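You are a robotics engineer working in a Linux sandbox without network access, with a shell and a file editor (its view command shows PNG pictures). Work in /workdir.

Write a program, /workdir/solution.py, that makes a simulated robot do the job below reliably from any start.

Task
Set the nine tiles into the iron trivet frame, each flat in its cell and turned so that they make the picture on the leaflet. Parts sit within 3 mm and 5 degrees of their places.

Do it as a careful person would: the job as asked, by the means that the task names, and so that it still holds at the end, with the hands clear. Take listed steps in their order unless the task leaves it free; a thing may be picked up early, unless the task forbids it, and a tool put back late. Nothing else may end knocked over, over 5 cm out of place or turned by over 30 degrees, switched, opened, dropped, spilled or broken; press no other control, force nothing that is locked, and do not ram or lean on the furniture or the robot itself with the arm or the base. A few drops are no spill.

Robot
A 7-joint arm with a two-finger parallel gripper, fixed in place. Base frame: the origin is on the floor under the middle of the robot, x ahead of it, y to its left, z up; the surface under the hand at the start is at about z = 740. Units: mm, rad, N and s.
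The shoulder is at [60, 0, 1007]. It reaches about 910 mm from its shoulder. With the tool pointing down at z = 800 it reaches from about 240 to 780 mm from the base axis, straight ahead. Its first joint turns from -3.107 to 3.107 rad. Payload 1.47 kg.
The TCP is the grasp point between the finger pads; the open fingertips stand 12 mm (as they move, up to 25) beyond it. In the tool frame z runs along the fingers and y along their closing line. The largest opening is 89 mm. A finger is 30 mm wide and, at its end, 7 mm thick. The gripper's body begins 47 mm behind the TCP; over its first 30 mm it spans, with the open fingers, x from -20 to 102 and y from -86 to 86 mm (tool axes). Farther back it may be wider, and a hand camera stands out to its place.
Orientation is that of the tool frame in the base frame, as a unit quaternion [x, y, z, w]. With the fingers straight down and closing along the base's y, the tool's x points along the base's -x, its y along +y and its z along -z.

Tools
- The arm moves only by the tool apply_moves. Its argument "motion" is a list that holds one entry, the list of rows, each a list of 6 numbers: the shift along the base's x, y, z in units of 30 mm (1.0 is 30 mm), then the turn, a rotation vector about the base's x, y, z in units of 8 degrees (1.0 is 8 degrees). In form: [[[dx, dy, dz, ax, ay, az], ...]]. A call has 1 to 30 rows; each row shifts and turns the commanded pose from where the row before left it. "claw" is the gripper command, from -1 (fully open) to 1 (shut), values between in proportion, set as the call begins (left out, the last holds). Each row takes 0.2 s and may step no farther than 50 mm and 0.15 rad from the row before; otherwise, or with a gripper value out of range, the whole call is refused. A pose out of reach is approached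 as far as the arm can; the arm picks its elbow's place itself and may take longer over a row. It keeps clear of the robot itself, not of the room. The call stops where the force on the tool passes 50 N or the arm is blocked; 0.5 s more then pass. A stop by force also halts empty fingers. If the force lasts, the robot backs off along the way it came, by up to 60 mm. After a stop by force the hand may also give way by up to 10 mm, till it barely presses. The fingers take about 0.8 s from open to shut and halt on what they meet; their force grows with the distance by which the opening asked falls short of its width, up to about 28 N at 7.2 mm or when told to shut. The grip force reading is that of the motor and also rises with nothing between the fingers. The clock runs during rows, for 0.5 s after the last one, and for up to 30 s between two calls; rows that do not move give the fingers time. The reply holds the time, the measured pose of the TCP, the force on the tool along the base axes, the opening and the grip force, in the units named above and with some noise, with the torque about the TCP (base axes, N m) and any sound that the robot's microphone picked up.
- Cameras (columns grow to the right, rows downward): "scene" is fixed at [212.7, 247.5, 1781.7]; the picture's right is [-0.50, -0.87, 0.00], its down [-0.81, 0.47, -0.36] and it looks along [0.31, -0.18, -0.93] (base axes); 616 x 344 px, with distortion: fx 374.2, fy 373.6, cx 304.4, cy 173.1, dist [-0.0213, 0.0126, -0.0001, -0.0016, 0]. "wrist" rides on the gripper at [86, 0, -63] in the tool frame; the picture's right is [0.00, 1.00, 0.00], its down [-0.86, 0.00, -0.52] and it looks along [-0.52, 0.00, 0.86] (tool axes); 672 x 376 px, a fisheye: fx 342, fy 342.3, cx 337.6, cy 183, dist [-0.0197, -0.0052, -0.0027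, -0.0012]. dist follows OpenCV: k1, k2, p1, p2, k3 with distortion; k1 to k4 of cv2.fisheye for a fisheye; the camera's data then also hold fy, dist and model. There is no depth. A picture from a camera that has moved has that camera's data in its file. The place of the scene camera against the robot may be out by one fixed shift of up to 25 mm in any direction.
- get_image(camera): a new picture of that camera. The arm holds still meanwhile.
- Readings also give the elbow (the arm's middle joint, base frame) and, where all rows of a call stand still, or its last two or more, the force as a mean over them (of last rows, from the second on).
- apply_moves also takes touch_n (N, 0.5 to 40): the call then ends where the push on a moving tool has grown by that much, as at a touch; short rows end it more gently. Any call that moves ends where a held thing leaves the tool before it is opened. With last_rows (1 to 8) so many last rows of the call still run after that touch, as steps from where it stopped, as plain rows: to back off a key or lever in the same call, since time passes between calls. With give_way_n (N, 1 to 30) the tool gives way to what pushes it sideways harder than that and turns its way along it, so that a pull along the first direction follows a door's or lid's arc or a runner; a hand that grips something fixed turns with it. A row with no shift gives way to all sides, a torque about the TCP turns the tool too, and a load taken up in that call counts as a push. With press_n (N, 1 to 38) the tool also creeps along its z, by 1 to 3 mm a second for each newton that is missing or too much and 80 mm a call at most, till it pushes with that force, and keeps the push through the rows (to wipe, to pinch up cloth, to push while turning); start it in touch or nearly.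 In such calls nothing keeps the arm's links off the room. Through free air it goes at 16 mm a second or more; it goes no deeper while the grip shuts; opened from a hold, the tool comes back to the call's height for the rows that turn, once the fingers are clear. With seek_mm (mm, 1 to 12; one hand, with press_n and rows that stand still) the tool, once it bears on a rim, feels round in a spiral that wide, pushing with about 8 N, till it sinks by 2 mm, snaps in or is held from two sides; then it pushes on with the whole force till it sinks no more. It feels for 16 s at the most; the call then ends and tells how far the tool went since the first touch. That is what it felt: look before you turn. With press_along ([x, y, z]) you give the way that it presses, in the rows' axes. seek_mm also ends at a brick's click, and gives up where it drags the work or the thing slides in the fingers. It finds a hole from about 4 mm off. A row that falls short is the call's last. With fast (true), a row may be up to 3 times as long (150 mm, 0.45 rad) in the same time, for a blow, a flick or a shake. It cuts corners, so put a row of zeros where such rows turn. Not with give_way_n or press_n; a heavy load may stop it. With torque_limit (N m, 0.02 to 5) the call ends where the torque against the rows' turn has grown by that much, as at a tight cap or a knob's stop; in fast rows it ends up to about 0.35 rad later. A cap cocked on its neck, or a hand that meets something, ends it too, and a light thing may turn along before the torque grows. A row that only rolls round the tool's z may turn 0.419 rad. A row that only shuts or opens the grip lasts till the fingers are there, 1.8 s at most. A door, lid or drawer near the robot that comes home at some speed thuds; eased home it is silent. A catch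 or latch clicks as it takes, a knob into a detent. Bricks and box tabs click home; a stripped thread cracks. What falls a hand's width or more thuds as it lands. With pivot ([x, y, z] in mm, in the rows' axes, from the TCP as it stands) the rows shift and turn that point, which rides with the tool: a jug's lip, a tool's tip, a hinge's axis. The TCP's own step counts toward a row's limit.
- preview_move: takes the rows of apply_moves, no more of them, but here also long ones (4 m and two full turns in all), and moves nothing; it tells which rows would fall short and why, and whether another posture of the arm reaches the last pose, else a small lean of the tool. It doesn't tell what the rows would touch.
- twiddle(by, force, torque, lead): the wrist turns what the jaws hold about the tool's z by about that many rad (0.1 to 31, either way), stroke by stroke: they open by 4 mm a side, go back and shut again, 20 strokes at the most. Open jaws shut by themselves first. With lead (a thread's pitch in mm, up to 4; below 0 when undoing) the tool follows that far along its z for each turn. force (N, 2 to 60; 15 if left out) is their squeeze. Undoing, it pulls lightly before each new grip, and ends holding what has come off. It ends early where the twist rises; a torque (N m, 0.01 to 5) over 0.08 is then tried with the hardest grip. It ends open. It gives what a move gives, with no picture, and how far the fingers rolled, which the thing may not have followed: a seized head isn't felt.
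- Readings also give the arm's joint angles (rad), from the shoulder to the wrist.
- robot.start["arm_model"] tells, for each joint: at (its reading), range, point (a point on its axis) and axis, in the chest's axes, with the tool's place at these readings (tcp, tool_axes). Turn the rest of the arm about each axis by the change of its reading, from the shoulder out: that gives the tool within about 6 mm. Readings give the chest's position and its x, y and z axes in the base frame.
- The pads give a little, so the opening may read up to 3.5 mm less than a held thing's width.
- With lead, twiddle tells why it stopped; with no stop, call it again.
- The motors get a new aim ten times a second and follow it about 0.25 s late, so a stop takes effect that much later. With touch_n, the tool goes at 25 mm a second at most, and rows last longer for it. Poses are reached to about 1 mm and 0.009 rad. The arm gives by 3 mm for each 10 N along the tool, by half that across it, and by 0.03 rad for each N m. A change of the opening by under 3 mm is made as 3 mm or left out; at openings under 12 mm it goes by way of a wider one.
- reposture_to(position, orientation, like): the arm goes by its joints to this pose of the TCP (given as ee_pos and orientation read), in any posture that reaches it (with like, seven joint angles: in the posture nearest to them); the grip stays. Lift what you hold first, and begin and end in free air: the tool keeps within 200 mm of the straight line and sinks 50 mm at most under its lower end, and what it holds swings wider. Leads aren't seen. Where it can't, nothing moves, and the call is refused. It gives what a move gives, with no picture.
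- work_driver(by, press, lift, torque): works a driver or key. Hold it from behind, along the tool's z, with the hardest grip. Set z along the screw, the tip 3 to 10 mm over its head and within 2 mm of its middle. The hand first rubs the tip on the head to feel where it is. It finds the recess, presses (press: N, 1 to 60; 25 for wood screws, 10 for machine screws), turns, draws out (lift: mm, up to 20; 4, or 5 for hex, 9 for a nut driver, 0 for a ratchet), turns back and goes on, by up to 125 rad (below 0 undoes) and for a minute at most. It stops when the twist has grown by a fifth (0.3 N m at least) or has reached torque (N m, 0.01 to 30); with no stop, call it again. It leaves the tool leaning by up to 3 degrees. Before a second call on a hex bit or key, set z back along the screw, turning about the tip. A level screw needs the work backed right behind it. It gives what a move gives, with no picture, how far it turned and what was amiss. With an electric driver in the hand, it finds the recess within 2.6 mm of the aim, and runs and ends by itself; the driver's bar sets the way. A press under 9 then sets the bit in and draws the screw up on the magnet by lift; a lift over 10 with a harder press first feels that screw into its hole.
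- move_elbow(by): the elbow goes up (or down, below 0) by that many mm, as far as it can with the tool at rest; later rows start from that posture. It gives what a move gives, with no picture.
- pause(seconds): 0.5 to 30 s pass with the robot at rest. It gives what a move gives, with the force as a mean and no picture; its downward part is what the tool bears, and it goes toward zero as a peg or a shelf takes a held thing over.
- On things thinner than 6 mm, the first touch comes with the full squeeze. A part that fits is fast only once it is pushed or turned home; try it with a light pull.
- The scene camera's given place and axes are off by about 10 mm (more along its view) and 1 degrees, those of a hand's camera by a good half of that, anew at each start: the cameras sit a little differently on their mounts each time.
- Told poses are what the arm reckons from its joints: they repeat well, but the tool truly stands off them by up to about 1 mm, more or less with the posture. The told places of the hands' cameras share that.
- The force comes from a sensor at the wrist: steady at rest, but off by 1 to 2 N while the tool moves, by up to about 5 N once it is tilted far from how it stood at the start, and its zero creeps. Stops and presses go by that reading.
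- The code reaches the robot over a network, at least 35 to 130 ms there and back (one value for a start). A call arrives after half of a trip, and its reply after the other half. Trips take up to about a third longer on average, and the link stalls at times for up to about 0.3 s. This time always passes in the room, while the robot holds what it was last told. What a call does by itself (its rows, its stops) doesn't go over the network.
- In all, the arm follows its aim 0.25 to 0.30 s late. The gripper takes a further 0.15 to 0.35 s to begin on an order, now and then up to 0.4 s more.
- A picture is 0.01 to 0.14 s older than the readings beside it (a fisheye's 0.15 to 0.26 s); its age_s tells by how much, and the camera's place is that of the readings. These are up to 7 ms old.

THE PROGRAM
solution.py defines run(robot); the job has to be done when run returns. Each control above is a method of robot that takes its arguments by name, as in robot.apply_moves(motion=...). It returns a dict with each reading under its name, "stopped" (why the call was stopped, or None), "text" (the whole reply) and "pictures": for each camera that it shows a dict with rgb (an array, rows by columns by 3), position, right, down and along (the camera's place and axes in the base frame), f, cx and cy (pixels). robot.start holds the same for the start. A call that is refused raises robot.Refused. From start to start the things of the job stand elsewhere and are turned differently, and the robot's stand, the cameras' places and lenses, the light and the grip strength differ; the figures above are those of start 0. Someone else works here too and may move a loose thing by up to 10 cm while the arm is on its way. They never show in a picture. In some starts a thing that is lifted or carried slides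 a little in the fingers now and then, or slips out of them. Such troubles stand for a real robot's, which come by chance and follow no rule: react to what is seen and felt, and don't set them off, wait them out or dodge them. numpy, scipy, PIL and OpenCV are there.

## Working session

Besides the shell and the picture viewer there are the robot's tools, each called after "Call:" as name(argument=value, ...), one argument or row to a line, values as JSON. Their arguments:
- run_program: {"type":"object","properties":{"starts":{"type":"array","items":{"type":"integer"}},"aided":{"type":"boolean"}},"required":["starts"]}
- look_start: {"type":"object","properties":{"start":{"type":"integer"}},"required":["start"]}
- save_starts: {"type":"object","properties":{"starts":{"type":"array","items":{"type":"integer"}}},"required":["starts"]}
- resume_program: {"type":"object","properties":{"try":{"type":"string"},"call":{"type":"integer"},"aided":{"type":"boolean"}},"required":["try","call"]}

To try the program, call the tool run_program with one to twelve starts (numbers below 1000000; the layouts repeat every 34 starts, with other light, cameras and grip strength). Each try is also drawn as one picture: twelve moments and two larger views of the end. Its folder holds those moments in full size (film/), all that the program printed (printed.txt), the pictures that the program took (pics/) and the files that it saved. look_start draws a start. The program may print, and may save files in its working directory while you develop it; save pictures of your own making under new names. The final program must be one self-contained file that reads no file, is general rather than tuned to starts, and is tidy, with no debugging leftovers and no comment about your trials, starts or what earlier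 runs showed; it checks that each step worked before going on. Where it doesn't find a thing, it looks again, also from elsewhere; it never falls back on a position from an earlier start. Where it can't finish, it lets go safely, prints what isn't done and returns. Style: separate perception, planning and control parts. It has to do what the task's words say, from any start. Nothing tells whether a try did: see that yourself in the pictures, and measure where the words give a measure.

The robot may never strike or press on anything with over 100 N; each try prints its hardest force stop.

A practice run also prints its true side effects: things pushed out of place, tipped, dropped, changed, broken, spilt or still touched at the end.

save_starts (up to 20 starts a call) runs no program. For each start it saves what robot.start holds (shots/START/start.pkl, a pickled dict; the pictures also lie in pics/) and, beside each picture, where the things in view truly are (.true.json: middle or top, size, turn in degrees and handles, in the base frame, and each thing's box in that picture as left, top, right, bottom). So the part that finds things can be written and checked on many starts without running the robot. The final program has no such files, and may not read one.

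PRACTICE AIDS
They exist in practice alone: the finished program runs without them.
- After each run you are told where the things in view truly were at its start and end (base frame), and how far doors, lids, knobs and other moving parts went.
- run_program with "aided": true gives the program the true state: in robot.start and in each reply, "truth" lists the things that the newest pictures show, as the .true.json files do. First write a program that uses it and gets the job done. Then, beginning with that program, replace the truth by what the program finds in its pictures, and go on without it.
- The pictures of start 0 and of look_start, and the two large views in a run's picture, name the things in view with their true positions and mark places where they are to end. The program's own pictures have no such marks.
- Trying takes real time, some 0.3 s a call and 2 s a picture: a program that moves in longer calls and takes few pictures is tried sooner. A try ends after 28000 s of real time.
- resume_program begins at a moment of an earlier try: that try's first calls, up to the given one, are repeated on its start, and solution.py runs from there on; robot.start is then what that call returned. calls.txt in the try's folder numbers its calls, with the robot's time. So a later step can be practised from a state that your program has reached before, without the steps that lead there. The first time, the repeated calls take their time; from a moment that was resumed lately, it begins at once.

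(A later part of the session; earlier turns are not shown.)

Call:
run_program(
  starts=[0,5,12,18,23,26,7,30],
  aided=true,
)

```text
start 0: the program ran to its end; ended at 64 s after 55 calls; force stops 0; side effects: none; picture: runs/007_start0/film.png
truly, at the start (base frame, mm): sunflower tile middle [711.0, 350.0, 745.0], turned 1.0 degrees; petal tile middle [372.0, -362.0, 745.0], turned -162.0 degrees; petal tile middle [393.0, 111.0, 745.0], turned -125.0 degrees; petal tile middle [571.0, -461.0, 745.0], turned -89.0 degrees; petal tile middle [542.0, 303.0, 745.0], turned -133.0 degrees; leaf tile middle [564.0, 160.0, 745.0], turned 106.0 degrees; leaf tile middle [529.0, -188.0, 745.0], turned 54.0 degrees; leaf tile middle [501.0, -356.0, 745.0], turned -67.0 degrees; leaf tile middle [642.0, -390.0, 745.0], turned -85.0 degrees; iron trivet frame middle [555.0, 0.0, 751.0], turned -90.0 degrees; leaflet middle [813.0, -125.0, 873.0], turned -90.0 degrees
truly, at the end (base frame, mm): sunflower tile middle [711.0, 350.0, 745.0], turned 1.0 degrees; petal tile middle [372.0, -362.0, 745.0], turned -162.0 degrees; petal tile middle [393.0, 111.0, 745.0], turned -125.0 degrees; petal tile middle [571.0, -461.0, 745.0], turned -89.0 degrees; petal tile middle [542.0, 303.0, 745.0], turned -133.0 degrees; leaf tile middle [564.0, 160.0, 745.0], turned 106.0 degrees; leaf tile middle [501.0, -356.0, 745.0], turned -67.0 degrees; leaf tile middle [642.0, -390.0, 745.0], turned -85.0 degrees; iron trivet frame middle [555.0, 0.0, 751.0], turned -90.0 degrees; leaflet middle [813.0, -125.0, 873.0], turned -90.0 degrees
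6, 0.188, 0.176, 2.337, -0.056, 0.62, -1.405] None F [0.2, 0.1, 0.2] o 88.8 0.1 t 44.9
go [609. -54. 805.] err [-0.5 -0.6 -0.3] [-0.     -0.0028 -0.0028] q [-0.194, 0.478, 0.103, 1.894, -0.068, 0.771, -1.623] None F [0.0, 0.0, -0.1] o 88.8 0.0 t 46.6
go [555.   0. 805.] err [-0.2 -0.   0.3] [ 0.002 -0.004 -0.002] q [0.127, 0.321, -0.131, 2.138, 0.068, 0.681, -0.047] None F [0.1, 0.0, 0.0] o 88.8 0.0 t 49.8
go [609.  54. 805.] err [-0.2  0.5  0.5] [0.0028 0.     0.0028] q [0.417, 0.503, -0.351, 1.888, 0.239, 0.789, 1.508] None F [0.1, 0.0, 0.0] o 88.8 0.1 t 53.0
go [501.   0. 805.] err [-0.2  0.2  0.5] [ 0.0014 -0.0014  0.0028] q [0.433, 0.194, -0.429, 2.347, 0.141, 0.621, 1.464] None F [0.0, 0.0, -0.1] o 88.8 0.0 t 54.5
go [555.   0. 860.] err [-0.1  0.2  0.8] [0.0028 0.     0.0028] q [0.412, 0.237, -0.431, 2.096, 0.134, 0.834, 1.47] None F [0.0, 0.1, 0.1] o 88.8 0.0 t 55.7
go [555.   0. 805.] err [-0.1 -0.4 -0.1] [0.0014 0.0014 0.0014] q [0.384, 0.349, -0.394, 2.131, 0.209, 0.696, 1.417] None F [0.2, -0.1, 0.1] o 88.8 0.1 t 56.8
go [555.   0. 805.] err [-0.3 -0.4  0.1] [ 0.0014 -0.0014  0.0028] q [0.386, 0.347, -0.396, 2.135, 0.209, 0.695, 1.417] None F [0.1, -0.3, 0.1] o 88.8 0.0 t 57.6
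go [555.5   0.  805. ] err [-0.8 -0.4  0.1] [ 0.0014 -0.0014  0.0028] q [0.386, 0.347, -0.396, 2.133, 0.209, 0.696, 1.417] None F [0.1, -0.2, 0.2] o 88.8 0.0 t 58.3
go [556.   0. 805.] err [0.1 0.2 0. ] [0.0028 0.     0.0028] q [0.384, 0.351, -0.394, 2.128, 0.209, 0.698, 1.417] None F [-0.1, 0.0, 0.0] o 88.8 0.2 t 59.1
go [5.56e+02 5.00e-01 8.05e+02] err [ 0.1 -0.4  0. ] [ 0.0014 -0.0014  0.0028] q [0.384, 0.351, -0.394, 2.128, 0.209, 0.698, 1.417] None F [-0.1, 0.1, 0.0] o 88.8 0.1 t 59.9
go [556.   1. 805.] err [-0.3  0.5  0.3] [ 0.0014 -0.0014  0.0028] q [0.387, 0.349, -0.394, 2.129, 0.209, 0.696, 1.421] None F [0.0, 0.1, 0.2] o 88.8 0.1 t 60.7
go [555.   0. 805.] err [-0.2  0.2  0.1] [ 0.0014 -0.0014  0.0028] q [0.386, 0.347, -0.394, 2.135, 0.209, 0.695, 1.419] None F [0.0, 0.0, 0.1] o 88.8 0.2 t 61.5
go [555.   0. 800.] err [-0.1  0.   0.7] [ 0.0014 -0.0014  0.0028] q [0.382, 0.358, -0.391, 2.135, 0.215, 0.684, 1.414] None F [0.0, 0.0, 0.1] o 88.8 0.0 t 62.5
go [555.   0. 795.] err [-0.2  0.2 -0.3] [0.0028 0.     0.0028] q [0.379, 0.37, -0.386, 2.136, 0.223, 0.672, 1.408] None F [0.0, -0.2, 0.0] o 88.8 0.2 t 63.4
go [555.   0. 790.] err [0.1 0.4 0.3] [ 0.0014 -0.0014  0.0028] q [0.375, 0.38, -0.382, 2.136, 0.23, 0.661, 1.403] None F [0.1, 0.0, 0.0] o 88.8 0.1 t 64.4

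start 5: the program ran to its end; ended at 83 s after 67 calls; force stops 0; side effects: none; picture: runs/007_start5/film.png
truly, at the start (base frame, mm): sunflower tile middle [425.0, 172.0, 745.0], turned 135.0 degrees; petal tile middle [694.0, -322.0, 745.0], turned 163.0 degrees; petal tile middle [576.0, 397.0, 745.0], turned 96.0 degrees; petal tile middle [364.0, 34.0, 745.0], turned 130.0 degrees; petal tile middle [322.0, 255.0, 745.0], turned -77.0 degrees; leaf tile middle [590.0, 167.0, 745.0], turned 145.0 degrees; leaf tile middle [630.0, -210.0, 745.0], turned 87.0 degrees; leaf tile middle [472.0, -181.0, 745.0], turned -67.0 degrees; leaf tile middle [587.0, -451.0, 745.0], turned 178.0 degrees; iron trivet frame middle [555.0, 0.0, 751.0], turned -90.0 degrees
truly, at the end (base frame, mm): sunflower tile middle [425.0, 172.0, 745.0], turned 135.0 degrees; petal tile middle [694.0, -322.0, 745.0], turned 163.0 degrees; petal tile middle [576.0, 397.0, 745.0], turned 96.0 degrees; petal tile middle [364.0, 34.0, 745.0], turned 130.0 degrees; leaf tile middle [590.0, 167.0, 745.0], turned 145.0 degrees; leaf tile middle [630.0, -210.0, 745.0], turned 87.0 degrees; leaf tile middle [472.0, -181.0, 745.0], turned -67.0 degrees; leaf tile middle [587.0, -451.0, 745.0], turned 178.0 degrees; iron trivet frame middle [555.0, 0.0, 751.0], turned -90.0 degrees; leaflet middle [852.0, -16.0, 873.0], turned -101.0 degrees
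28  0.      0.    ] q [-0.271, 0.201, 0.389, 2.332, -0.131, 0.628, -1.353] None F [0.1, 0.3, 0.0] o 88.7 0.1 t 61.4
go [609. -54. 805.] err [ 0.3 -0.3  0.6] [ 0.      0.0028 -0.0028] q [-0.358, 0.496, 0.286, 1.887, -0.192, 0.787, -1.538] None F [0.2, 0.3, -0.2] o 88.7 0.1 t 63.3
go [555.   0. 805.] err [0.1 0.4 0.7] [ 0.002  0.    -0.004] q [-0.051, 0.321, 0.052, 2.135, -0.023, 0.686, 0.019] None F [0.2, 0.3, -0.1] o 88.7 0.1 t 66.7
go [609.  54. 805.] err [0.4 0.1 0.1] [0.     0.     0.0028] q [0.271, 0.487, -0.188, 1.888, 0.126, 0.777, 1.583] None F [0.0, 0.1, 0.1] o 88.7 0.1 t 70.2
go [501.   0. 805.] err [-0.4  0.1  0.1] [0.0028 0.     0.0028] q [0.246, 0.182, -0.244, 2.347, 0.077, 0.618, 1.511] None F [0.0, 0.1, -0.1] o 88.7 0.0 t 71.8
go [555.   0. 860.] err [-0.2 -0.2  0.4] [0.     0.     0.0028] q [0.236, 0.223, -0.246, 2.096, 0.075, 0.831, 1.513] None F [0.1, 0.3, -0.1] o 88.7 0.1 t 73.2
go [555.   0. 805.] err [0.3 0.7 0.6] [0.0028 0.     0.0028] q [0.223, 0.33, -0.229, 2.133, 0.117, 0.691, 1.485] None F [0.3, 0.2, 0.0] o 88.7 0.0 t 74.3
go [555.   0. 805.] err [-0.1  0.5  0.6] [0.     0.     0.0028] q [0.225, 0.328, -0.229, 2.135, 0.117, 0.689, 1.485] None F [0.1, 0.2, 0.1] o 88.7 0.0 t 75.2
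go [555.5   0.  805. ] err [-0.1 -0.3  0.7] [0.     0.     0.0028] q [0.223, 0.33, -0.229, 2.133, 0.117, 0.691, 1.484] None F [0.1, 0.2, 0.0] o 88.7 0.0 t 76.1
go [556.   0. 805.] err [-0.5 -0.2  0.7] [0.     0.     0.0028] q [0.223, 0.33, -0.229, 2.133, 0.117, 0.689, 1.484] None F [0.1, 0.1, 0.0] o 88.7 0.0 t 77.0
go [5.56e+02 5.00e-01 8.05e+02] err [ 0.2 -0.2  0.6] [0.     0.     0.0028] q [0.223, 0.333, -0.229, 2.129, 0.117, 0.691, 1.484] None F [0.0, 0.2, -0.1] o 88.7 0.0 t 77.8
go [556.   1. 805.] err [-0.2  0.1  0.6] [0.     0.     0.0028] q [0.225, 0.332, -0.229, 2.131, 0.117, 0.691, 1.487] None F [-0.2, 0.2, -0.1] o 88.7 0.1 t 78.7
go [555.   0. 805.] err [0.  0.6 0.7] [0.     0.     0.0028] q [0.225, 0.328, -0.229, 2.135, 0.117, 0.689, 1.485] None F [0.0, 0.3, -0.3] o 88.7 0.0 t 79.5
go [555.   0. 800.] err [-0.6 -0.3  0. ] [-0.      0.0028  0.0028] q [0.222, 0.34, -0.227, 2.138, 0.12, 0.677, 1.48] None F [0.3, -0.3, -0.3] o 88.7 0.0 t 80.6
go [555.   0. 795.] err [ 0.2 -0.   0. ] [0.     0.     0.0028] q [0.22, 0.353, -0.223, 2.138, 0.126, 0.663, 1.478] None F [0.4, 0.0, -0.2] o 88.7 0.1 t 81.7
go [555.   0. 790.] err [0.3 0.1 0.7] [0.     0.     0.0028] q [0.218, 0.363, -0.222, 2.138, 0.131, 0.653, 1.475] None F [0.3, -0.1, 0.1] o 88.7 0.2 t 82.8

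start 12: the program ran to its end; ended at 77 s after 67 calls; force stops 0; side effects: none; picture: runs/007_start12/film.png
truly, at the start (base frame, mm): sunflower tile middle [591.0, 195.0, 745.0], turned -155.0 degrees; petal tile middle [404.0, 25.0, 745.0], turned -162.0 degrees; petal tile middle [561.0, 301.0, 745.0], turned -135.0 degrees; petal tile middle [720.0, -267.0, 745.0], turned 118.0 degrees; petal tile middle [713.0, 219.0, 745.0], turned 57.0 degrees; leaf tile middle [432.0, 190.0, 745.0], turned 101.0 degrees; leaf tile middle [639.0, -367.0, 745.0], turned 121.0 degrees; leaf tile middle [622.0, -158.0, 745.0], turned 17.0 degrees; leaf tile middle [414.0, -111.0, 745.0], turned 43.0 degrees; iron trivet frame middle [605.0, 0.0, 751.0], turned -90.0 degrees
truly, at the end (base frame, mm): sunflower tile middle [591.0, 195.0, 745.0], turned -155.0 degrees; petal tile middle [404.0, 25.0, 745.0], turned -162.0 degrees; petal tile middle [561.0, 301.0, 745.0], turned -135.0 degrees; petal tile middle [720.0, -267.0, 745.0], turned 118.0 degrees; petal tile middle [713.0, 219.0, 745.0], turned 57.0 degrees; leaf tile middle [432.0, 190.0, 745.0], turned 101.0 degrees; leaf tile middle [639.0, -367.0, 745.0], turned 121.0 degrees; leaf tile middle [622.0, -158.0, 745.0], turned 17.0 degrees; leaf tile middle [414.0, -111.0, 745.0], turned 43.0 degrees; iron trivet frame middle [605.0, 0.0, 751.0], turned -90.0 degrees; leaflet middle [909.0, -31.0, 873.0], turned -92.0 degrees
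142, -0.016, 0.681, -1.452] None F [0.2, -0.3, 0.3] o 88.8 0.0 t 57.8
go [659. -54. 805.] err [-0.1 -0.6  0.1] [ 0.0028 -0.      0.    ] q [-0.087, 0.625, -0.003, 1.649, 0.005, 0.869, -1.665] None F [-0.1, -0.4, 0.4] o 88.8 0.1 t 59.4
go [605.   0. 805.] err [0.3 0.2 0. ] [ 0.002 -0.004  0.   ] q [0.248, 0.473, -0.269, 1.922, 0.178, 0.766, -0.12] None F [0.1, -0.2, 0.2] o 88.8 0.0 t 62.7
go [659.  54. 805.] err [0.  0.3 0.3] [ 0.0014 -0.0014 -0.0028] q [0.518, 0.698, -0.529, 1.635, 0.421, 0.923, 1.407] None F [0.1, -0.3, 0.2] o 88.8 0.0 t 65.9
go [551.   0. 805.] err [ 0.1 -0.4  0.6] [ 0.0014 -0.0014 -0.0028] q [0.604, 0.379, -0.62, 2.143, 0.339, 0.71, 1.332] None F [0.1, -0.1, 0.2] o 88.8 0.1 t 67.4
go [605.   0. 860.] err [-0.3 -0.1 -0.1] [ 0.      0.     -0.0028] q [0.555, 0.438, -0.621, 1.876, 0.316, 0.925, 1.36] None F [0.1, -0.3, 0.3] o 88.8 0.1 t 68.6
go [605.   0. 805.] err [0.7 0.3 0.3] [ 0.0014 -0.0014 -0.0028] q [0.543, 0.545, -0.597, 1.906, 0.414, 0.815, 1.295] None F [0.3, -0.4, 0.4] o 88.8 0.1 t 69.7
go [605.   0. 805.] err [ 0.3 -0.1  0.4] [ 0.0014 -0.0014 -0.0028] q [0.543, 0.543, -0.599, 1.908, 0.414, 0.813, 1.295] None F [0.1, -0.2, 0.2] o 88.8 0.0 t 70.5
go [605.5   0.  805. ] err [-0.1 -0.1  0.4] [ 0.0014 -0.0014 -0.0028] q [0.543, 0.543, -0.599, 1.908, 0.414, 0.813, 1.295] None F [0.1, -0.2, 0.3] o 88.8 0.1 t 71.3
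go [606.   0. 805.] err [0.5 0.4 0.5] [ 0.0014 -0.0014 -0.0028] q [0.541, 0.546, -0.597, 1.901, 0.414, 0.817, 1.295] None F [-0.1, -0.2, 0.2] o 88.8 0.1 t 72.1
go [6.06e+02 5.00e-01 8.05e+02] err [ 0.4 -0.2  0.4] [ 0.0014 -0.0014 -0.0028] q [0.541, 0.546, -0.597, 1.902, 0.414, 0.817, 1.295] None F [0.0, -0.3, 0.2] o 88.8 0.1 t 72.8
go [606.   1. 805.] err [-0.5 -0.4  0.2] [ 0.0014 -0.0014 -0.0028] q [0.543, 0.545, -0.597, 1.906, 0.414, 0.815, 1.297] None F [0.0, -0.2, 0.2] o 88.8 0.1 t 73.7
go [605.   0. 805.] err [ 0.1 -0.1  0.5] [ 0.0014 -0.0014 -0.0028] q [0.543, 0.543, -0.597, 1.908, 0.414, 0.813, 1.295] None F [0.1, -0.1, 0.2] o 88.8 0.0 t 74.5
go [605.   0. 800.] err [ 0.2  0.  -0.1] [ 0.0028  0.     -0.0028] q [0.538, 0.553, -0.592, 1.909, 0.421, 0.803, 1.29] None F [0.1, -0.3, 0.4] o 88.8 0.1 t 75.5
go [605.   0. 795.] err [ 0.3 -0.   0.7] [ 0.0028  0.     -0.0028] q [0.534, 0.562, -0.586, 1.909, 0.428, 0.794, 1.286] None F [0.0, -0.1, 0.2] o 88.8 0.1 t 76.5
go [605.   0. 790.] err [ 0.2 -0.2  0.8] [ 0.0014 -0.0014 -0.0028] q [0.529, 0.571, -0.579, 1.911, 0.433, 0.785, 1.281] None F [0.1, -0.2, 0.2] o 88.8 0.0 t 77.5

start 18: the program ran to its end; ended at 82 s after 67 calls; force stops 0; side effects: none; picture: runs/007_start18/film.png
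truly, at the start (base frame, mm): sunflower tile middle [461.0, 245.0, 745.0], turned -104.0 degrees; petal tile middle [543.0, -239.0, 745.0], turned -137.0 degrees; petal tile middle [503.0, 354.0, 745.0], turned 145.0 degrees; petal tile middle [488.0, -112.0, 745.0], turned 12.0 degrees; petal tile middle [588.0, 290.0, 745.0], turned -13.0 degrees; leaf tile middle [313.0, 220.0, 745.0], turned -175.0 degrees; leaf tile middle [305.0, -22.0, 745.0], turned -5.0 degrees; leaf tile middle [756.0, -143.0, 745.0], turned 128.0 degrees; leaf tile middle [351.0, -258.0, 745.0], turned -140.0 degrees; iron trivet frame middle [555.0, 50.0, 751.0], turned -90.0 degrees
truly, at the end (base frame, mm): sunflower tile middle [461.0, 245.0, 745.0], turned -104.0 degrees; petal tile middle [543.0, -239.0, 745.0], turned -137.0 degrees; petal tile middle [503.0, 354.0, 745.0], turned 145.0 degrees; petal tile middle [488.0, -112.0, 745.0], turned 12.0 degrees; petal tile middle [588.0, 290.0, 745.0], turned -13.0 degrees; leaf tile middle [313.0, 220.0, 745.0], turned -175.0 degrees; leaf tile middle [305.0, -22.0, 745.0], turned -5.0 degrees; leaf tile middle [756.0, -143.0, 745.0], turned 128.0 degrees; iron trivet frame middle [555.0, 50.0, 751.0], turned -90.0 degrees; leaflet middle [831.0, 139.0, 873.0], turned -99.0 degrees
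  -0.0028] q [0.068, 0.211, 0.162, 2.3, -0.058, 0.634, -1.295] None F [0.0, 0.6, -0.1] o 88.7 0.0 t 60.4
go [609.  -4. 805.] err [ 0.1  1.  -0.4] [ 0.      0.0028 -0.0028] q [-0.089, 0.473, 0.091, 1.902, -0.059, 0.77, -1.534] None F [-0.1, 0.3, -0.3] o 88.7 0.1 t 62.9
go [555.  50. 805.] err [ 0.1  0.6 -0.1] [ 0.004  0.002 -0.002] q [0.234, 0.332, -0.136, 2.124, 0.077, 0.691, 0.047] None F [-0.2, 0.3, -0.4] o 88.7 0.0 t 66.2
go [609. 104. 805.] err [0.  0.9 0.2] [0.     0.     0.0028] q [0.515, 0.529, -0.363, 1.854, 0.251, 0.805, 1.592] None F [0.0, 0.1, -0.5] o 88.7 0.1 t 69.5
go [501.  50. 805.] err [ 0.   0.5 -0.2] [ 0.     -0.0028  0.0028] q [0.555, 0.204, -0.436, 2.335, 0.148, 0.625, 1.574] None F [-0.2, 0.4, -0.7] o 88.7 0.0 t 71.1
go [555.  50. 860.] err [-0.5  0.8  0.2] [0.     0.     0.0028] q [0.527, 0.248, -0.443, 2.086, 0.141, 0.838, 1.569] None F [0.1, 0.4, -0.6] o 88.7 0.1 t 72.4
go [555.  50. 805.] err [0.5 0.7 0.8] [0.     0.     0.0028] q [0.532, 0.363, -0.443, 2.117, 0.237, 0.709, 1.503] None F [0.1, 0.4, 0.2] o 88.7 0.0 t 73.5
go [555.  50. 805.] err [-0.4  0.5  0.1] [0.     0.     0.0028] q [0.532, 0.363, -0.443, 2.121, 0.237, 0.705, 1.503] None F [-0.2, 0.0, -0.2] o 88.7 0.0 t 74.3
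go [555.5  50.  805. ] err [-0.9  0.5  0.2] [0.     0.     0.0028] q [0.532, 0.363, -0.443, 2.121, 0.237, 0.705, 1.503] None F [-0.1, 0.5, -0.2] o 88.7 0.0 t 75.2
go [556.  50. 805.] err [0.1 0.2 0. ] [0.     0.     0.0028] q [0.531, 0.367, -0.442, 2.115, 0.239, 0.707, 1.501] None F [-0.1, 0.2, -0.5] o 88.7 0.1 t 76.0
go [556.   50.5 805. ] err [-0.8  0.7  0. ] [0.     0.     0.0028] q [0.532, 0.365, -0.442, 2.117, 0.237, 0.705, 1.503] None F [-0.1, 0.1, -0.3] o 88.7 0.0 t 76.8
go [556.  51. 805.] err [-0.7  0.   0. ] [0.     0.     0.0028] q [0.532, 0.365, -0.442, 2.117, 0.237, 0.705, 1.503] None F [0.3, 0.4, -0.4] o 88.7 0.1 t 77.6
go [555.  50. 805.] err [-0.4  0.4 -0.1] [0.     0.     0.0028] q [0.532, 0.363, -0.443, 2.121, 0.237, 0.705, 1.503] None F [-0.3, 0.4, -0.3] o 88.7 0.1 t 78.4
go [555.  50. 800.] err [-0.2  0.3  0.4] [0.     0.     0.0028] q [0.529, 0.374, -0.438, 2.122, 0.244, 0.695, 1.497] None F [-0.1, 0.6, -0.4] o 88.7 0.1 t 79.4
go [555.  50. 795.] err [0.1 0.  0.1] [0.     0.     0.0028] q [0.524, 0.386, -0.433, 2.122, 0.253, 0.682, 1.491] None F [0.0, 0.4, -0.3] o 88.7 0.1 t 80.5
go [555.  50. 790.] err [-0.6  0.4 -0.2] [-0.      0.0028  0.0028] q [0.522, 0.396, -0.428, 2.126, 0.26, 0.67, 1.485] None F [0.0, 0.3, -0.5] o 88.7 0.1 t 81.5

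start 23: the program ran to its end; ended at 64 s after 55 calls; force stops 0; side effects: none; picture: runs/007_start23/film.png
truly, at the start (base frame, mm): sunflower tile middle [691.0, 140.0, 745.0], turned 45.0 degrees; petal tile middle [531.0, -210.0, 745.0], turned -49.0 degrees; petal tile middle [569.0, 105.0, 745.0], turned -124.0 degrees; petal tile middle [721.0, -260.0, 745.0], turned 69.0 degrees; petal tile middle [706.0, 258.0, 745.0], turned 31.0 degrees; leaf tile middle [702.0, 56.0, 745.0], turned 96.0 degrees; leaf tile middle [531.0, -2.0, 745.0], turned 2.0 degrees; leaf tile middle [789.0, -386.0, 745.0], turned 136.0 degrees; leaf tile middle [501.0, -455.0, 745.0], turned -176.0 degrees; iron trivet frame middle [705.0, -100.0, 751.0], turned -90.0 degrees
truly, at the end (base frame, mm): sunflower tile middle [691.0, 140.0, 745.0], turned 45.0 degrees; petal tile middle [531.0, -210.0, 745.0], turned -49.0 degrees; petal tile middle [569.0, 105.0, 745.0], turned -124.0 degrees; petal tile middle [721.0, -260.0, 745.0], turned 69.0 degrees; petal tile middle [706.0, 258.0, 745.0], turned 31.0 degrees; leaf tile middle [702.0, 56.0, 745.0], turned 96.0 degrees; leaf tile middle [531.0, -2.0, 745.0], turned 2.0 degrees; leaf tile middle [789.0, -386.0, 745.0], turned 136.0 degrees; leaf tile middle [501.0, -455.0, 745.0], turned -176.0 degrees; iron trivet frame middle [705.0, -100.0, 751.0], turned -90.0 degrees; leaflet middle [936.0, -69.0, 873.0], turned -88.0 degrees
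.696, -0.028, 0.848, -1.632] None F [-0.1, -0.3, 0.0] o 88.8 0.0 t 43.7
go [ 759. -154.  805.] err [-0.3 -0.2  0.3] [-0.0014 -0.0014  0.0014] q [-0.225, 1.15, 0.023, 0.717, -0.024, 1.272, -1.782] None F [0.0, 0.0, 0.1] o 88.8 0.0 t 45.5
go [ 705. -100.  805.] err [-0.1  0.1 -0.1] [ 0.     0.    -0.002] q [0.031, 0.82, -0.267, 1.34, 0.23, 1.011, -0.274] None F [-0.2, -0.2, 0.0] o 88.8 0.0 t 48.8
go [759. -46. 805.] err [0.1 0.2 0.4] [ 0.0028  0.     -0.    ] q [0.162, 1.086, -0.483, 0.916, 0.454, 1.225, 1.33] None F [0.1, 0.1, 0.1] o 88.8 0.1 t 52.3
go [ 651. -100.  805.] err [-0.1  0.1  0.1] [ 0.0014 -0.0014  0.0028] q [0.3, 0.709, -0.579, 1.644, 0.463, 0.929, 1.121] None F [0.1, -0.2, 0.1] o 88.8 0.1 t 53.8
go [ 705. -100.  860.] err [-0.1  0.2  0.6] [0.     0.     0.0028] q [0.215, 0.812, -0.567, 1.281, 0.438, 1.171, 1.19] None F [0.0, 0.0, 0.2] o 88.8 0.0 t 55.1
go [ 705. -100.  805.] err [ 0.4 -0.8  0.4] [ 0.0028  0.     -0.    ] q [0.204, 0.88, -0.534, 1.323, 0.468, 1.061, 1.173] None F [0.0, -0.4, 0.6] o 88.8 0.1 t 56.2
go [ 705. -100.  805.] err [-0.1 -0.6  0.1] [0.0028 0.     0.0028] q [0.204, 0.88, -0.534, 1.326, 0.468, 1.061, 1.171] None F [0.0, -0.2, -0.2] o 88.8 0.0 t 57.0
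go [ 705.5 -100.   805. ] err [-0.5 -0.5  0.1] [0.0028 0.     0.0028] q [0.204, 0.88, -0.534, 1.326, 0.468, 1.061, 1.171] None F [0.1, -0.3, -0.1] o 88.8 0.0 t 57.9
go [ 706. -100.  805.] err [-0.2  0.4  0.1] [0.0028 0.     0.0028] q [0.204, 0.881, -0.534, 1.321, 0.468, 1.063, 1.173] None F [0.1, -0.2, 0.0] o 88.8 0.1 t 58.7
go [706.  -99.5 805. ] err [-0.2 -0.2  0.1] [0.0028 0.     0.0028] q [0.204, 0.881, -0.534, 1.321, 0.468, 1.063, 1.173] None F [0.0, -0.1, 0.0] o 88.8 0.1 t 59.5
go [706. -99. 805.] err [-0.2 -0.6  0.1] [0.0028 0.     0.0028] q [0.204, 0.881, -0.534, 1.321, 0.468, 1.063, 1.173] None F [0.0, -0.3, 0.0] o 88.8 0.1 t 60.3
go [ 705. -100.  805.] err [-0.1 -0.4  0.2] [0.0028 0.     0.0028] q [0.204, 0.88, -0.534, 1.326, 0.468, 1.061, 1.171] None F [0.1, -0.2, 0.0] o 88.8 0.1 t 61.2
go [ 705. -100.  800.] err [ 0.2 -0.4  0.2] [0.0028 0.     0.0028] q [0.202, 0.887, -0.531, 1.326, 0.469, 1.052, 1.169] None F [-0.1, -0.2, 0.1] o 88.8 0.2 t 62.2
go [ 705. -100.  795.] err [ 0.  -0.4  0. ] [0.0028 0.     0.0028] q [0.201, 0.895, -0.527, 1.328, 0.473, 1.042, 1.169] None F [0.1, -0.2, 0.1] o 88.8 0.1 t 63.3
go [ 705. -100.  790.] err [-0.4  0.2 -0.2] [0.0028 0.     0.0028] q [0.202, 0.901, -0.524, 1.335, 0.476, 1.031, 1.168] None F [0.3, -0.1, 0.2] o 88.8 0.1 t 64.3

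start 26: the program ran to its end; ended at 63 s after 55 calls; force stops 0; side effects: none; picture: runs/007_start26/film.png
truly, at the start (base frame, mm): sunflower tile middle [667.0, 297.0, 745.0], turned 109.0 degrees; petal tile middle [534.0, -81.0, 745.0], turned 24.0 degrees; petal tile middle [641.0, 110.0, 745.0], turned 81.0 degrees; petal tile middle [749.0, -342.0, 745.0], turned 177.0 degrees; petal tile middle [467.0, 120.0, 745.0], turned 0.0 degrees; leaf tile middle [748.0, 215.0, 745.0], turned 92.0 degrees; leaf tile middle [837.0, -225.0, 745.0], turned -121.0 degrees; leaf tile middle [527.0, -174.0, 745.0], turned -178.0 degrees; leaf tile middle [740.0, -205.0, 745.0], turned 91.0 degrees; iron trivet frame middle [705.0, -50.0, 751.0], turned -90.0 degrees
truly, at the end (base frame, mm): sunflower tile middle [667.0, 297.0, 745.0], turned 109.0 degrees; petal tile middle [534.0, -81.0, 745.0], turned 24.0 degrees; petal tile middle [641.0, 110.0, 745.0], turned 81.0 degrees; petal tile middle [749.0, -342.0, 745.0], turned 177.0 degrees; petal tile middle [467.0, 120.0, 745.0], turned 0.0 degrees; leaf tile middle [748.0, 215.0, 745.0], turned 92.0 degrees; leaf tile middle [837.0, -225.0, 745.0], turned -121.0 degrees; leaf tile middle [527.0, -174.0, 745.0], turned -178.0 degrees; leaf tile middle [740.0, -205.0, 745.0], turned 91.0 degrees; iron trivet frame middle [705.0, -50.0, 751.0], turned -90.0 degrees; leaflet middle [997.0, 6.0, 873.0], turned -87.0 degrees
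1, 0.592, 0.031, 1.707, -0.023, 0.843, -1.552] None F [-0.3, -0.3, 0.1] o 88.8 0.0 t 42.6
go [ 759. -104.  805.] err [ 0.   0.3 -0.3] [ 0.0014 -0.0014  0.    ] q [-0.157, 1.075, 0.019, 0.859, -0.017, 1.208, -1.712] None F [-0.1, 0.0, 0.2] o 88.8 0.0 t 44.5
go [705. -50. 805.] err [ 0.5 -0.1 -0.4] [0.    0.    0.002] q [0.098, 0.798, -0.246, 1.377, 0.208, 0.991, -0.194] None F [-0.1, -0.2, 0.2] o 88.8 0.1 t 47.9
go [759.   4. 805.] err [ 0.2 -0.5  0. ] [ 0.0042  0.0014 -0.    ] q [0.241, 1.082, -0.496, 0.929, 0.468, 1.225, 1.395] None F [-0.5, 0.0, 0.1] o 88.8 0.0 t 51.2
go [651. -50. 805.] err [-0.5  0.5 -0.1] [0.0028 0.     0.0028] q [0.403, 0.693, -0.595, 1.674, 0.471, 0.922, 1.194] None F [-0.1, 0.0, -0.1] o 88.8 0.0 t 52.7
go [705. -50. 860.] err [ 0.1 -0.1 -0.2] [ 0.0042  0.0014 -0.    ] q [0.309, 0.796, -0.581, 1.316, 0.447, 1.159, 1.257] None F [-0.4, -0.4, 0.0] o 88.8 0.0 t 54.0
go [705. -50. 805.] err [ 0.5 -0.3  0. ] [ 0.0042  0.0014 -0.    ] q [0.297, 0.866, -0.548, 1.358, 0.478, 1.052, 1.237] None F [-0.5, -0.1, 0.4] o 88.8 0.1 t 55.2
go [705. -50. 805.] err [ 0.3 -0.3  0.1] [0.0042 0.0014 0.0028] q [0.297, 0.864, -0.548, 1.36, 0.478, 1.051, 1.237] None F [-0.3, 0.0, 0.0] o 88.8 0.1 t 56.0
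go [705.5 -50.  805. ] err [-0.2 -0.3  0.1] [0.0042 0.0014 0.0028] q [0.297, 0.864, -0.548, 1.36, 0.478, 1.051, 1.237] None F [-0.3, 0.0, -0.1] o 88.8 0.0 t 56.8
go [706. -50. 805.] err [ 0.   0.  -0.2] [0.0042 0.0014 0.0028] q [0.297, 0.867, -0.546, 1.354, 0.478, 1.054, 1.239] None F [-0.6, -0.2, 0.1] o 88.8 0.0 t 57.6
go [706.  -49.5 805. ] err [0.2 0.4 0.1] [0.0042 0.0014 0.0028] q [0.297, 0.866, -0.548, 1.354, 0.478, 1.054, 1.239] None F [-0.1, -0.3, 0.0] o 88.8 0.1 t 58.5
go [706. -49. 805.] err [ 0.2 -0.2  0. ] [0.0042 0.0014 0.0028] q [0.297, 0.867, -0.548, 1.354, 0.478, 1.052, 1.239] None F [-0.2, 0.0, -0.1] o 88.8 0.0 t 59.3
go [705. -50. 805.] err [-0.5 -0.3  0.2] [ 0.0042  0.0014 -0.    ] q [0.298, 0.862, -0.548, 1.365, 0.478, 1.049, 1.237] None F [-0.1, 0.0, 0.4] o 88.8 0.1 t 60.2
go [705. -50. 800.] err [-0.2  0.2 -0.3] [0.0042 0.0014 0.0028] q [0.297, 0.869, -0.545, 1.367, 0.482, 1.04, 1.236] None F [0.0, 0.2, 0.1] o 88.8 0.1 t 61.2
go [705. -50. 795.] err [-0.1  0.2 -0.1] [0.0042 0.0014 0.0028] q [0.295, 0.878, -0.541, 1.367, 0.483, 1.031, 1.234] None F [-0.3, 0.2, 0.1] o 88.8 0.1 t 62.2
go [705. -50. 790.] err [-0.1  0.1  0.3] [0.0042 0.0014 0.0028] q [0.293, 0.885, -0.538, 1.368, 0.487, 1.023, 1.232] None F [-0.1, 0.2, 0.1] o 88.8 0.0 t 63.2

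start 7: the program ran to its end; ended at 40 s after 30 calls; force stops 0; side effects: none; picture: runs/007_start7/film.png
truly, at the start (base frame, mm): sunflower tile middle [678.0, 213.0, 745.0], turned 133.0 degrees; petal tile middle [481.0, -248.0, 745.0], turned -47.0 degrees; petal tile middle [516.0, 143.0, 745.0], turned -43.0 degrees; petal tile middle [522.0, -113.0, 745.0], turned 148.0 degrees; petal tile middle [573.0, 238.0, 745.0], turned 171.0 degrees; leaf tile middle [792.0, 202.0, 745.0], turned 140.0 degrees; leaf tile middle [748.0, -204.0, 745.0], turned 38.0 degrees; leaf tile middle [785.0, -405.0, 745.0], turned -68.0 degrees; leaf tile middle [516.0, -399.0, 745.0], turned -82.0 degrees
truly, at the end (base frame, mm): sunflower tile middle [678.0, 213.0, 745.0], turned 133.0 degrees; petal tile middle [481.0, -248.0, 745.0], turned -47.0 degrees; petal tile middle [516.0, 143.0, 745.0], turned -43.0 degrees; petal tile middle [522.0, -113.0, 745.0], turned 148.0 degrees; petal tile middle [573.0, 238.0, 745.0], turned 171.0 degrees; leaf tile middle [792.0, 202.0, 745.0], turned 140.0 degrees; leaf tile middle [748.0, -204.0, 745.0], turned 38.0 degrees; leaf tile middle [785.0, -405.0, 745.0], turned -68.0 degrees; leaf tile middle [516.0, -399.0, 745.0], turned -82.0 degrees
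0
like [-0.45  0.14  0.    2.07  0.    0.93  1.65]
jump [ 501.3 -213.5  900. ] err [-0.3  -0.46  0.3 ] [ 0.001  -0.0017  0.0016] q [-0.452, 0.14, 0.0, 2.072, 0.002, 0.927, 1.648] None F [-0.2, 0.0, 0.1] o 88.8 0.0 t 10.8
go [ 501.3 -213.5  850. ] err [-0.1   0.24 -0.6 ] [ 0.001  -0.0017  0.0043] q [-0.445, 0.22, -0.005, 2.129, 0.003, 0.791, 1.646] None F [0.0, 0.1, 0.4] o 88.8 0.1 t 12.1
go [ 481. -248.  790.] err [-0.3 -0.2  0.5] [ 0.001  -0.0017  0.0043] q [-0.497, 0.335, -0.035, 2.169, 0.023, 0.635, 1.55] None F [-0.3, 0.3, 0.5] o 88.8 0.1 t 13.5
go [ 506.8 -263.2  800. ] err [ 0.35 -0.07 -0.4 ] [-0.0025 -0.0014  0.0002] q [-0.75, 0.407, 0.229, 2.039, -0.141, 0.709, 0.099] None F [-0.1, 0.2, 0.2] o 88.8 0.0 t 17.0
go [ 481. -248.  790.] err [0.2 0.2 0. ] [-0.0017 -0.001  -0.0029] q [-1.042, 0.387, 0.517, 2.161, -0.312, 0.661, -1.344] None F [-0.1, 0.4, 0.3] o 88.8 0.0 t 20.4
go [ 460.7 -282.5  850. ] err [-0.4   0.06  0.5 ] [-0.0035 -0.002  -0.0029] q [-1.145, 0.255, 0.55, 2.126, -0.187, 0.803, -1.515] None F [0.1, 0.0, 0.1] o 88.8 0.1 t 21.9
go [ 481. -248.  900.] err [-0.3  0.6  0.2] [-0.001   0.0017  0.0016] q [-1.103, 0.162, 0.595, 2.079, -0.115, 0.932, -1.487] None F [0.0, -0.1, 0.2] o 88.8 0.1 t 23.4
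TILE leaf tile [516.0, -399.0, 745.0] -82.0
like [-0.65  0.52 -0.    1.53 -0.    1.09  1.64]
jump [ 542.3 -368.9  900. ] err [ 0.26 -0.3  -0.2 ] [-0.0008  0.0018 -0.0025] q [-0.642, 0.522, -0.014, 1.524, 0.005, 1.096, 1.635] None F [-0.1, 0.0, 0.3] o 88.8 0.0 t 27.8
go [ 542.3 -368.9  850. ] err [-0.04  0.1  -0.1 ] [-0.0008  0.0018 -0.0007] q [-0.637, 0.578, -0.021, 1.585, 0.01, 0.979, 1.63] None F [0.2, -0.2, 0.5] o 88.8 0.0 t 29.1
go [ 516. -399.  790.] err [ 0.1 -0.2  0. ] [-0.0008  0.0018 -0.0007] q [-0.688, 0.665, -0.037, 1.63, 0.028, 0.848, 1.553] None F [0.2, 0.1, 0.2] o 88.8 0.1 t 30.5
go [ 538.6 -418.8  800. ] err [ 0.42  0.36 -0.3 ] [-0.0019  0.0007 -0.0006] q [-0.913, 0.766, 0.264, 1.45, -0.227, 0.953, 0.131] None F [0.0, -0.1, 0.3] o 88.8 0.0 t 34.0
go [ 516. -399.  790.] err [ 0.2 -0.2 -0.1] [-0.0018 -0.0008  0.0038] q [-1.166, 0.754, 0.56, 1.613, -0.48, 0.915, -1.285] None F [0.1, 0.2, 0.4] o 88.8 0.1 t 37.5
go [ 489.7 -429.1  850. ] err [ 0.14 -0.3   0.4 ] [-0.0036 -0.0017  0.002 ] q [-1.243, 0.661, 0.59, 1.574, -0.412, 1.03, -1.391] None F [0.0, 0.0, 0.2] o 88.8 0.2 t 38.9
go [ 516. -399.  900.] err [-0.2  0.1  0.5] [-0.0026  0.001   0.002 ] q [-1.19, 0.595, 0.618, 1.525, -0.37, 1.134, -1.351] None F [-0.1, 0.0, 0.0] o 88.8 0.1 t 40.3

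start 30: the program ran to its end; ended at 84 s after 67 calls; force stops 0; side effects: none; picture: runs/007_start30/film.png
truly, at the start (base frame, mm): sunflower tile middle [513.0, 372.0, 745.0], turned -113.0 degrees; petal tile middle [558.0, -104.0, 745.0], turned 73.0 degrees; petal tile middle [394.0, 253.0, 745.0], turned -61.0 degrees; petal tile middle [501.0, 135.0, 745.0], turned 16.0 degrees; petal tile middle [772.0, 288.0, 745.0], turned -78.0 degrees; leaf tile middle [676.0, 198.0, 745.0], turned 93.0 degrees; leaf tile middle [707.0, -210.0, 745.0], turned 119.0 degrees; leaf tile middle [594.0, -278.0, 745.0], turned -61.0 degrees; leaf tile middle [422.0, -121.0, 745.0], turned -78.0 degrees; iron trivet frame middle [655.0, 50.0, 751.0], turned -90.0 degrees
truly, at the end (base frame, mm): sunflower tile middle [513.0, 372.0, 745.0], turned -113.0 degrees; petal tile middle [558.0, -104.0, 745.0], turned 73.0 degrees; petal tile middle [394.0, 253.0, 745.0], turned -61.0 degrees; petal tile middle [501.0, 135.0, 745.0], turned 16.0 degrees; petal tile middle [772.0, 288.0, 745.0], turned -78.0 degrees; leaf tile middle [676.0, 198.0, 745.0], turned 93.0 degrees; leaf tile middle [707.0, -210.0, 745.0], turned 119.0 degrees; leaf tile middle [594.0, -278.0, 745.0], turned -61.0 degrees; iron trivet frame middle [655.0, 50.0, 751.0], turned -90.0 degrees; leaflet middle [941.0, -69.0, 873.0], turned -101.0 degrees
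5, 0.038, 1.895, -0.028, 0.773, -1.363] None F [-0.2, 0.0, 0.1] o 88.8 0.2 t 62.4
go [709.  -4. 805.] err [-0.1 -0.4  0.4] [0.     0.0028 0.    ] q [-0.017, 0.787, 0.016, 1.367, -0.014, 0.99, -1.569] None F [-0.3, 0.1, 0.5] o 88.8 0.0 t 64.4
go [655.  50. 805.] err [-0.2 -0.5 -0.3] [ 0.    -0.002 -0.004] q [0.326, 0.63, -0.291, 1.672, 0.222, 0.869, -0.052] None F [-0.2, -0.2, 0.6] o 88.8 0.0 t 67.8
go [709. 104. 805.] err [ 0.2  0.1 -0.2] [-0.0042  0.0042 -0.    ] q [0.503, 0.897, -0.522, 1.286, 0.456, 1.077, 1.497] None F [-0.3, 0.3, 0.6] o 88.8 0.1 t 71.3
go [601.  50. 805.] err [-0.5  0.5  0.3] [-0.0014  0.0014  0.0014] q [0.665, 0.55, -0.63, 1.913, 0.431, 0.82, 1.372] None F [-0.2, 0.2, 0.4] o 88.8 0.0 t 72.9
go [655.  50. 860.] err [ 0.1 -0.5  0.7] [-0.0042  0.0042  0.0014] q [0.581, 0.625, -0.628, 1.613, 0.407, 1.042, 1.405] None F [-0.3, 0.1, 0.6] o 88.8 0.0 t 74.3
go [655.  50. 805.] err [ 0.1 -0.5  0.2] [-0.0014  0.0042  0.0014] q [0.555, 0.705, -0.581, 1.648, 0.457, 0.932, 1.374] None F [0.2, -0.3, 0.1] o 88.8 0.1 t 75.6
go [655.  50. 805.] err [-0.1 -0.4  0.4] [-0.0014  0.0042  0.0014] q [0.555, 0.703, -0.581, 1.649, 0.457, 0.93, 1.374] None F [0.0, -0.1, 0.5] o 88.8 0.1 t 76.5
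go [655.5  50.  805. ] err [ 0.7 -0.7  0.6] [-0.0014  0.0014  0.0014] q [0.553, 0.707, -0.581, 1.644, 0.457, 0.934, 1.374] None F [-0.2, 0.1, 0.4] o 88.8 0.1 t 77.4
go [656.  50. 805.] err [ 0.  -0.8  0.3] [-0.0014  0.0042  0.0014] q [0.553, 0.707, -0.581, 1.644, 0.457, 0.934, 1.374] None F [0.0, 0.1, 0.4] o 88.8 0.0 t 78.2
go [656.   50.5 805. ] err [0.  0.  0.5] [-0.0014  0.0042  0.0014] q [0.555, 0.707, -0.579, 1.642, 0.457, 0.934, 1.375] None F [0.0, 0.1, 0.4] o 88.8 0.1 t 79.2
go [656.  51. 805.] err [ 0.  -0.7  0.5] [-0.0014  0.0042  0.0014] q [0.555, 0.707, -0.579, 1.644, 0.457, 0.934, 1.375] None F [0.0, 0.1, 0.4] o 88.8 0.0 t 80.0
go [655.  50. 805.] err [-0.2 -0.4  0.4] [-0.0014  0.0042  0.0014] q [0.555, 0.703, -0.581, 1.651, 0.456, 0.93, 1.374] None F [0.0, 0.1, 0.6] o 88.8 0.1 t 81.0
go [655.  50. 800.] err [-0.1 -0.3  0.1] [-0.0014  0.0042  0.0014] q [0.552, 0.712, -0.576, 1.651, 0.461, 0.922, 1.372] None F [-0.2, -0.1, 0.5] o 88.8 0.1 t 82.1
go [655.  50. 795.] err [ 0.2 -0.5  0.4] [-0.0014  0.0042  0.0014] q [0.55, 0.721, -0.571, 1.651, 0.466, 0.913, 1.368] None F [-0.1, 0.2, 0.3] o 88.8 0.0 t 83.2
go [655.  50. 790.] err [ 0.5 -0.5  0.4] [-0.0014  0.0042  0.0014] q [0.546, 0.73, -0.567, 1.651, 0.469, 0.904, 1.367] None F [0.0, 0.1, 0.4] o 88.8 0.1 t 84.2
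```

```bash
cd /workdir; ls runs; ls runs/007_start*/log.pkl | wc -l; python3 - <<'E'
import pickle,numpy as np,cv2
rows=[]
for s in [0,18,23]:
    L=pickle.load(open(f'runs/007_start{s}/log.pkl','rb'))
    rows.append(np.hstack([L[i]['pic']['rgb'][...,::-1] for i in range(3)]))
cv2.imwrite('dev/a.png',np.vstack(rows))
E
```

```text
002_start1
004_start0
005_start0
006_start0
007_start0
007_start12
007_start18
007_start23
007_start26
007_start30
007_start5
007_start7
8
```

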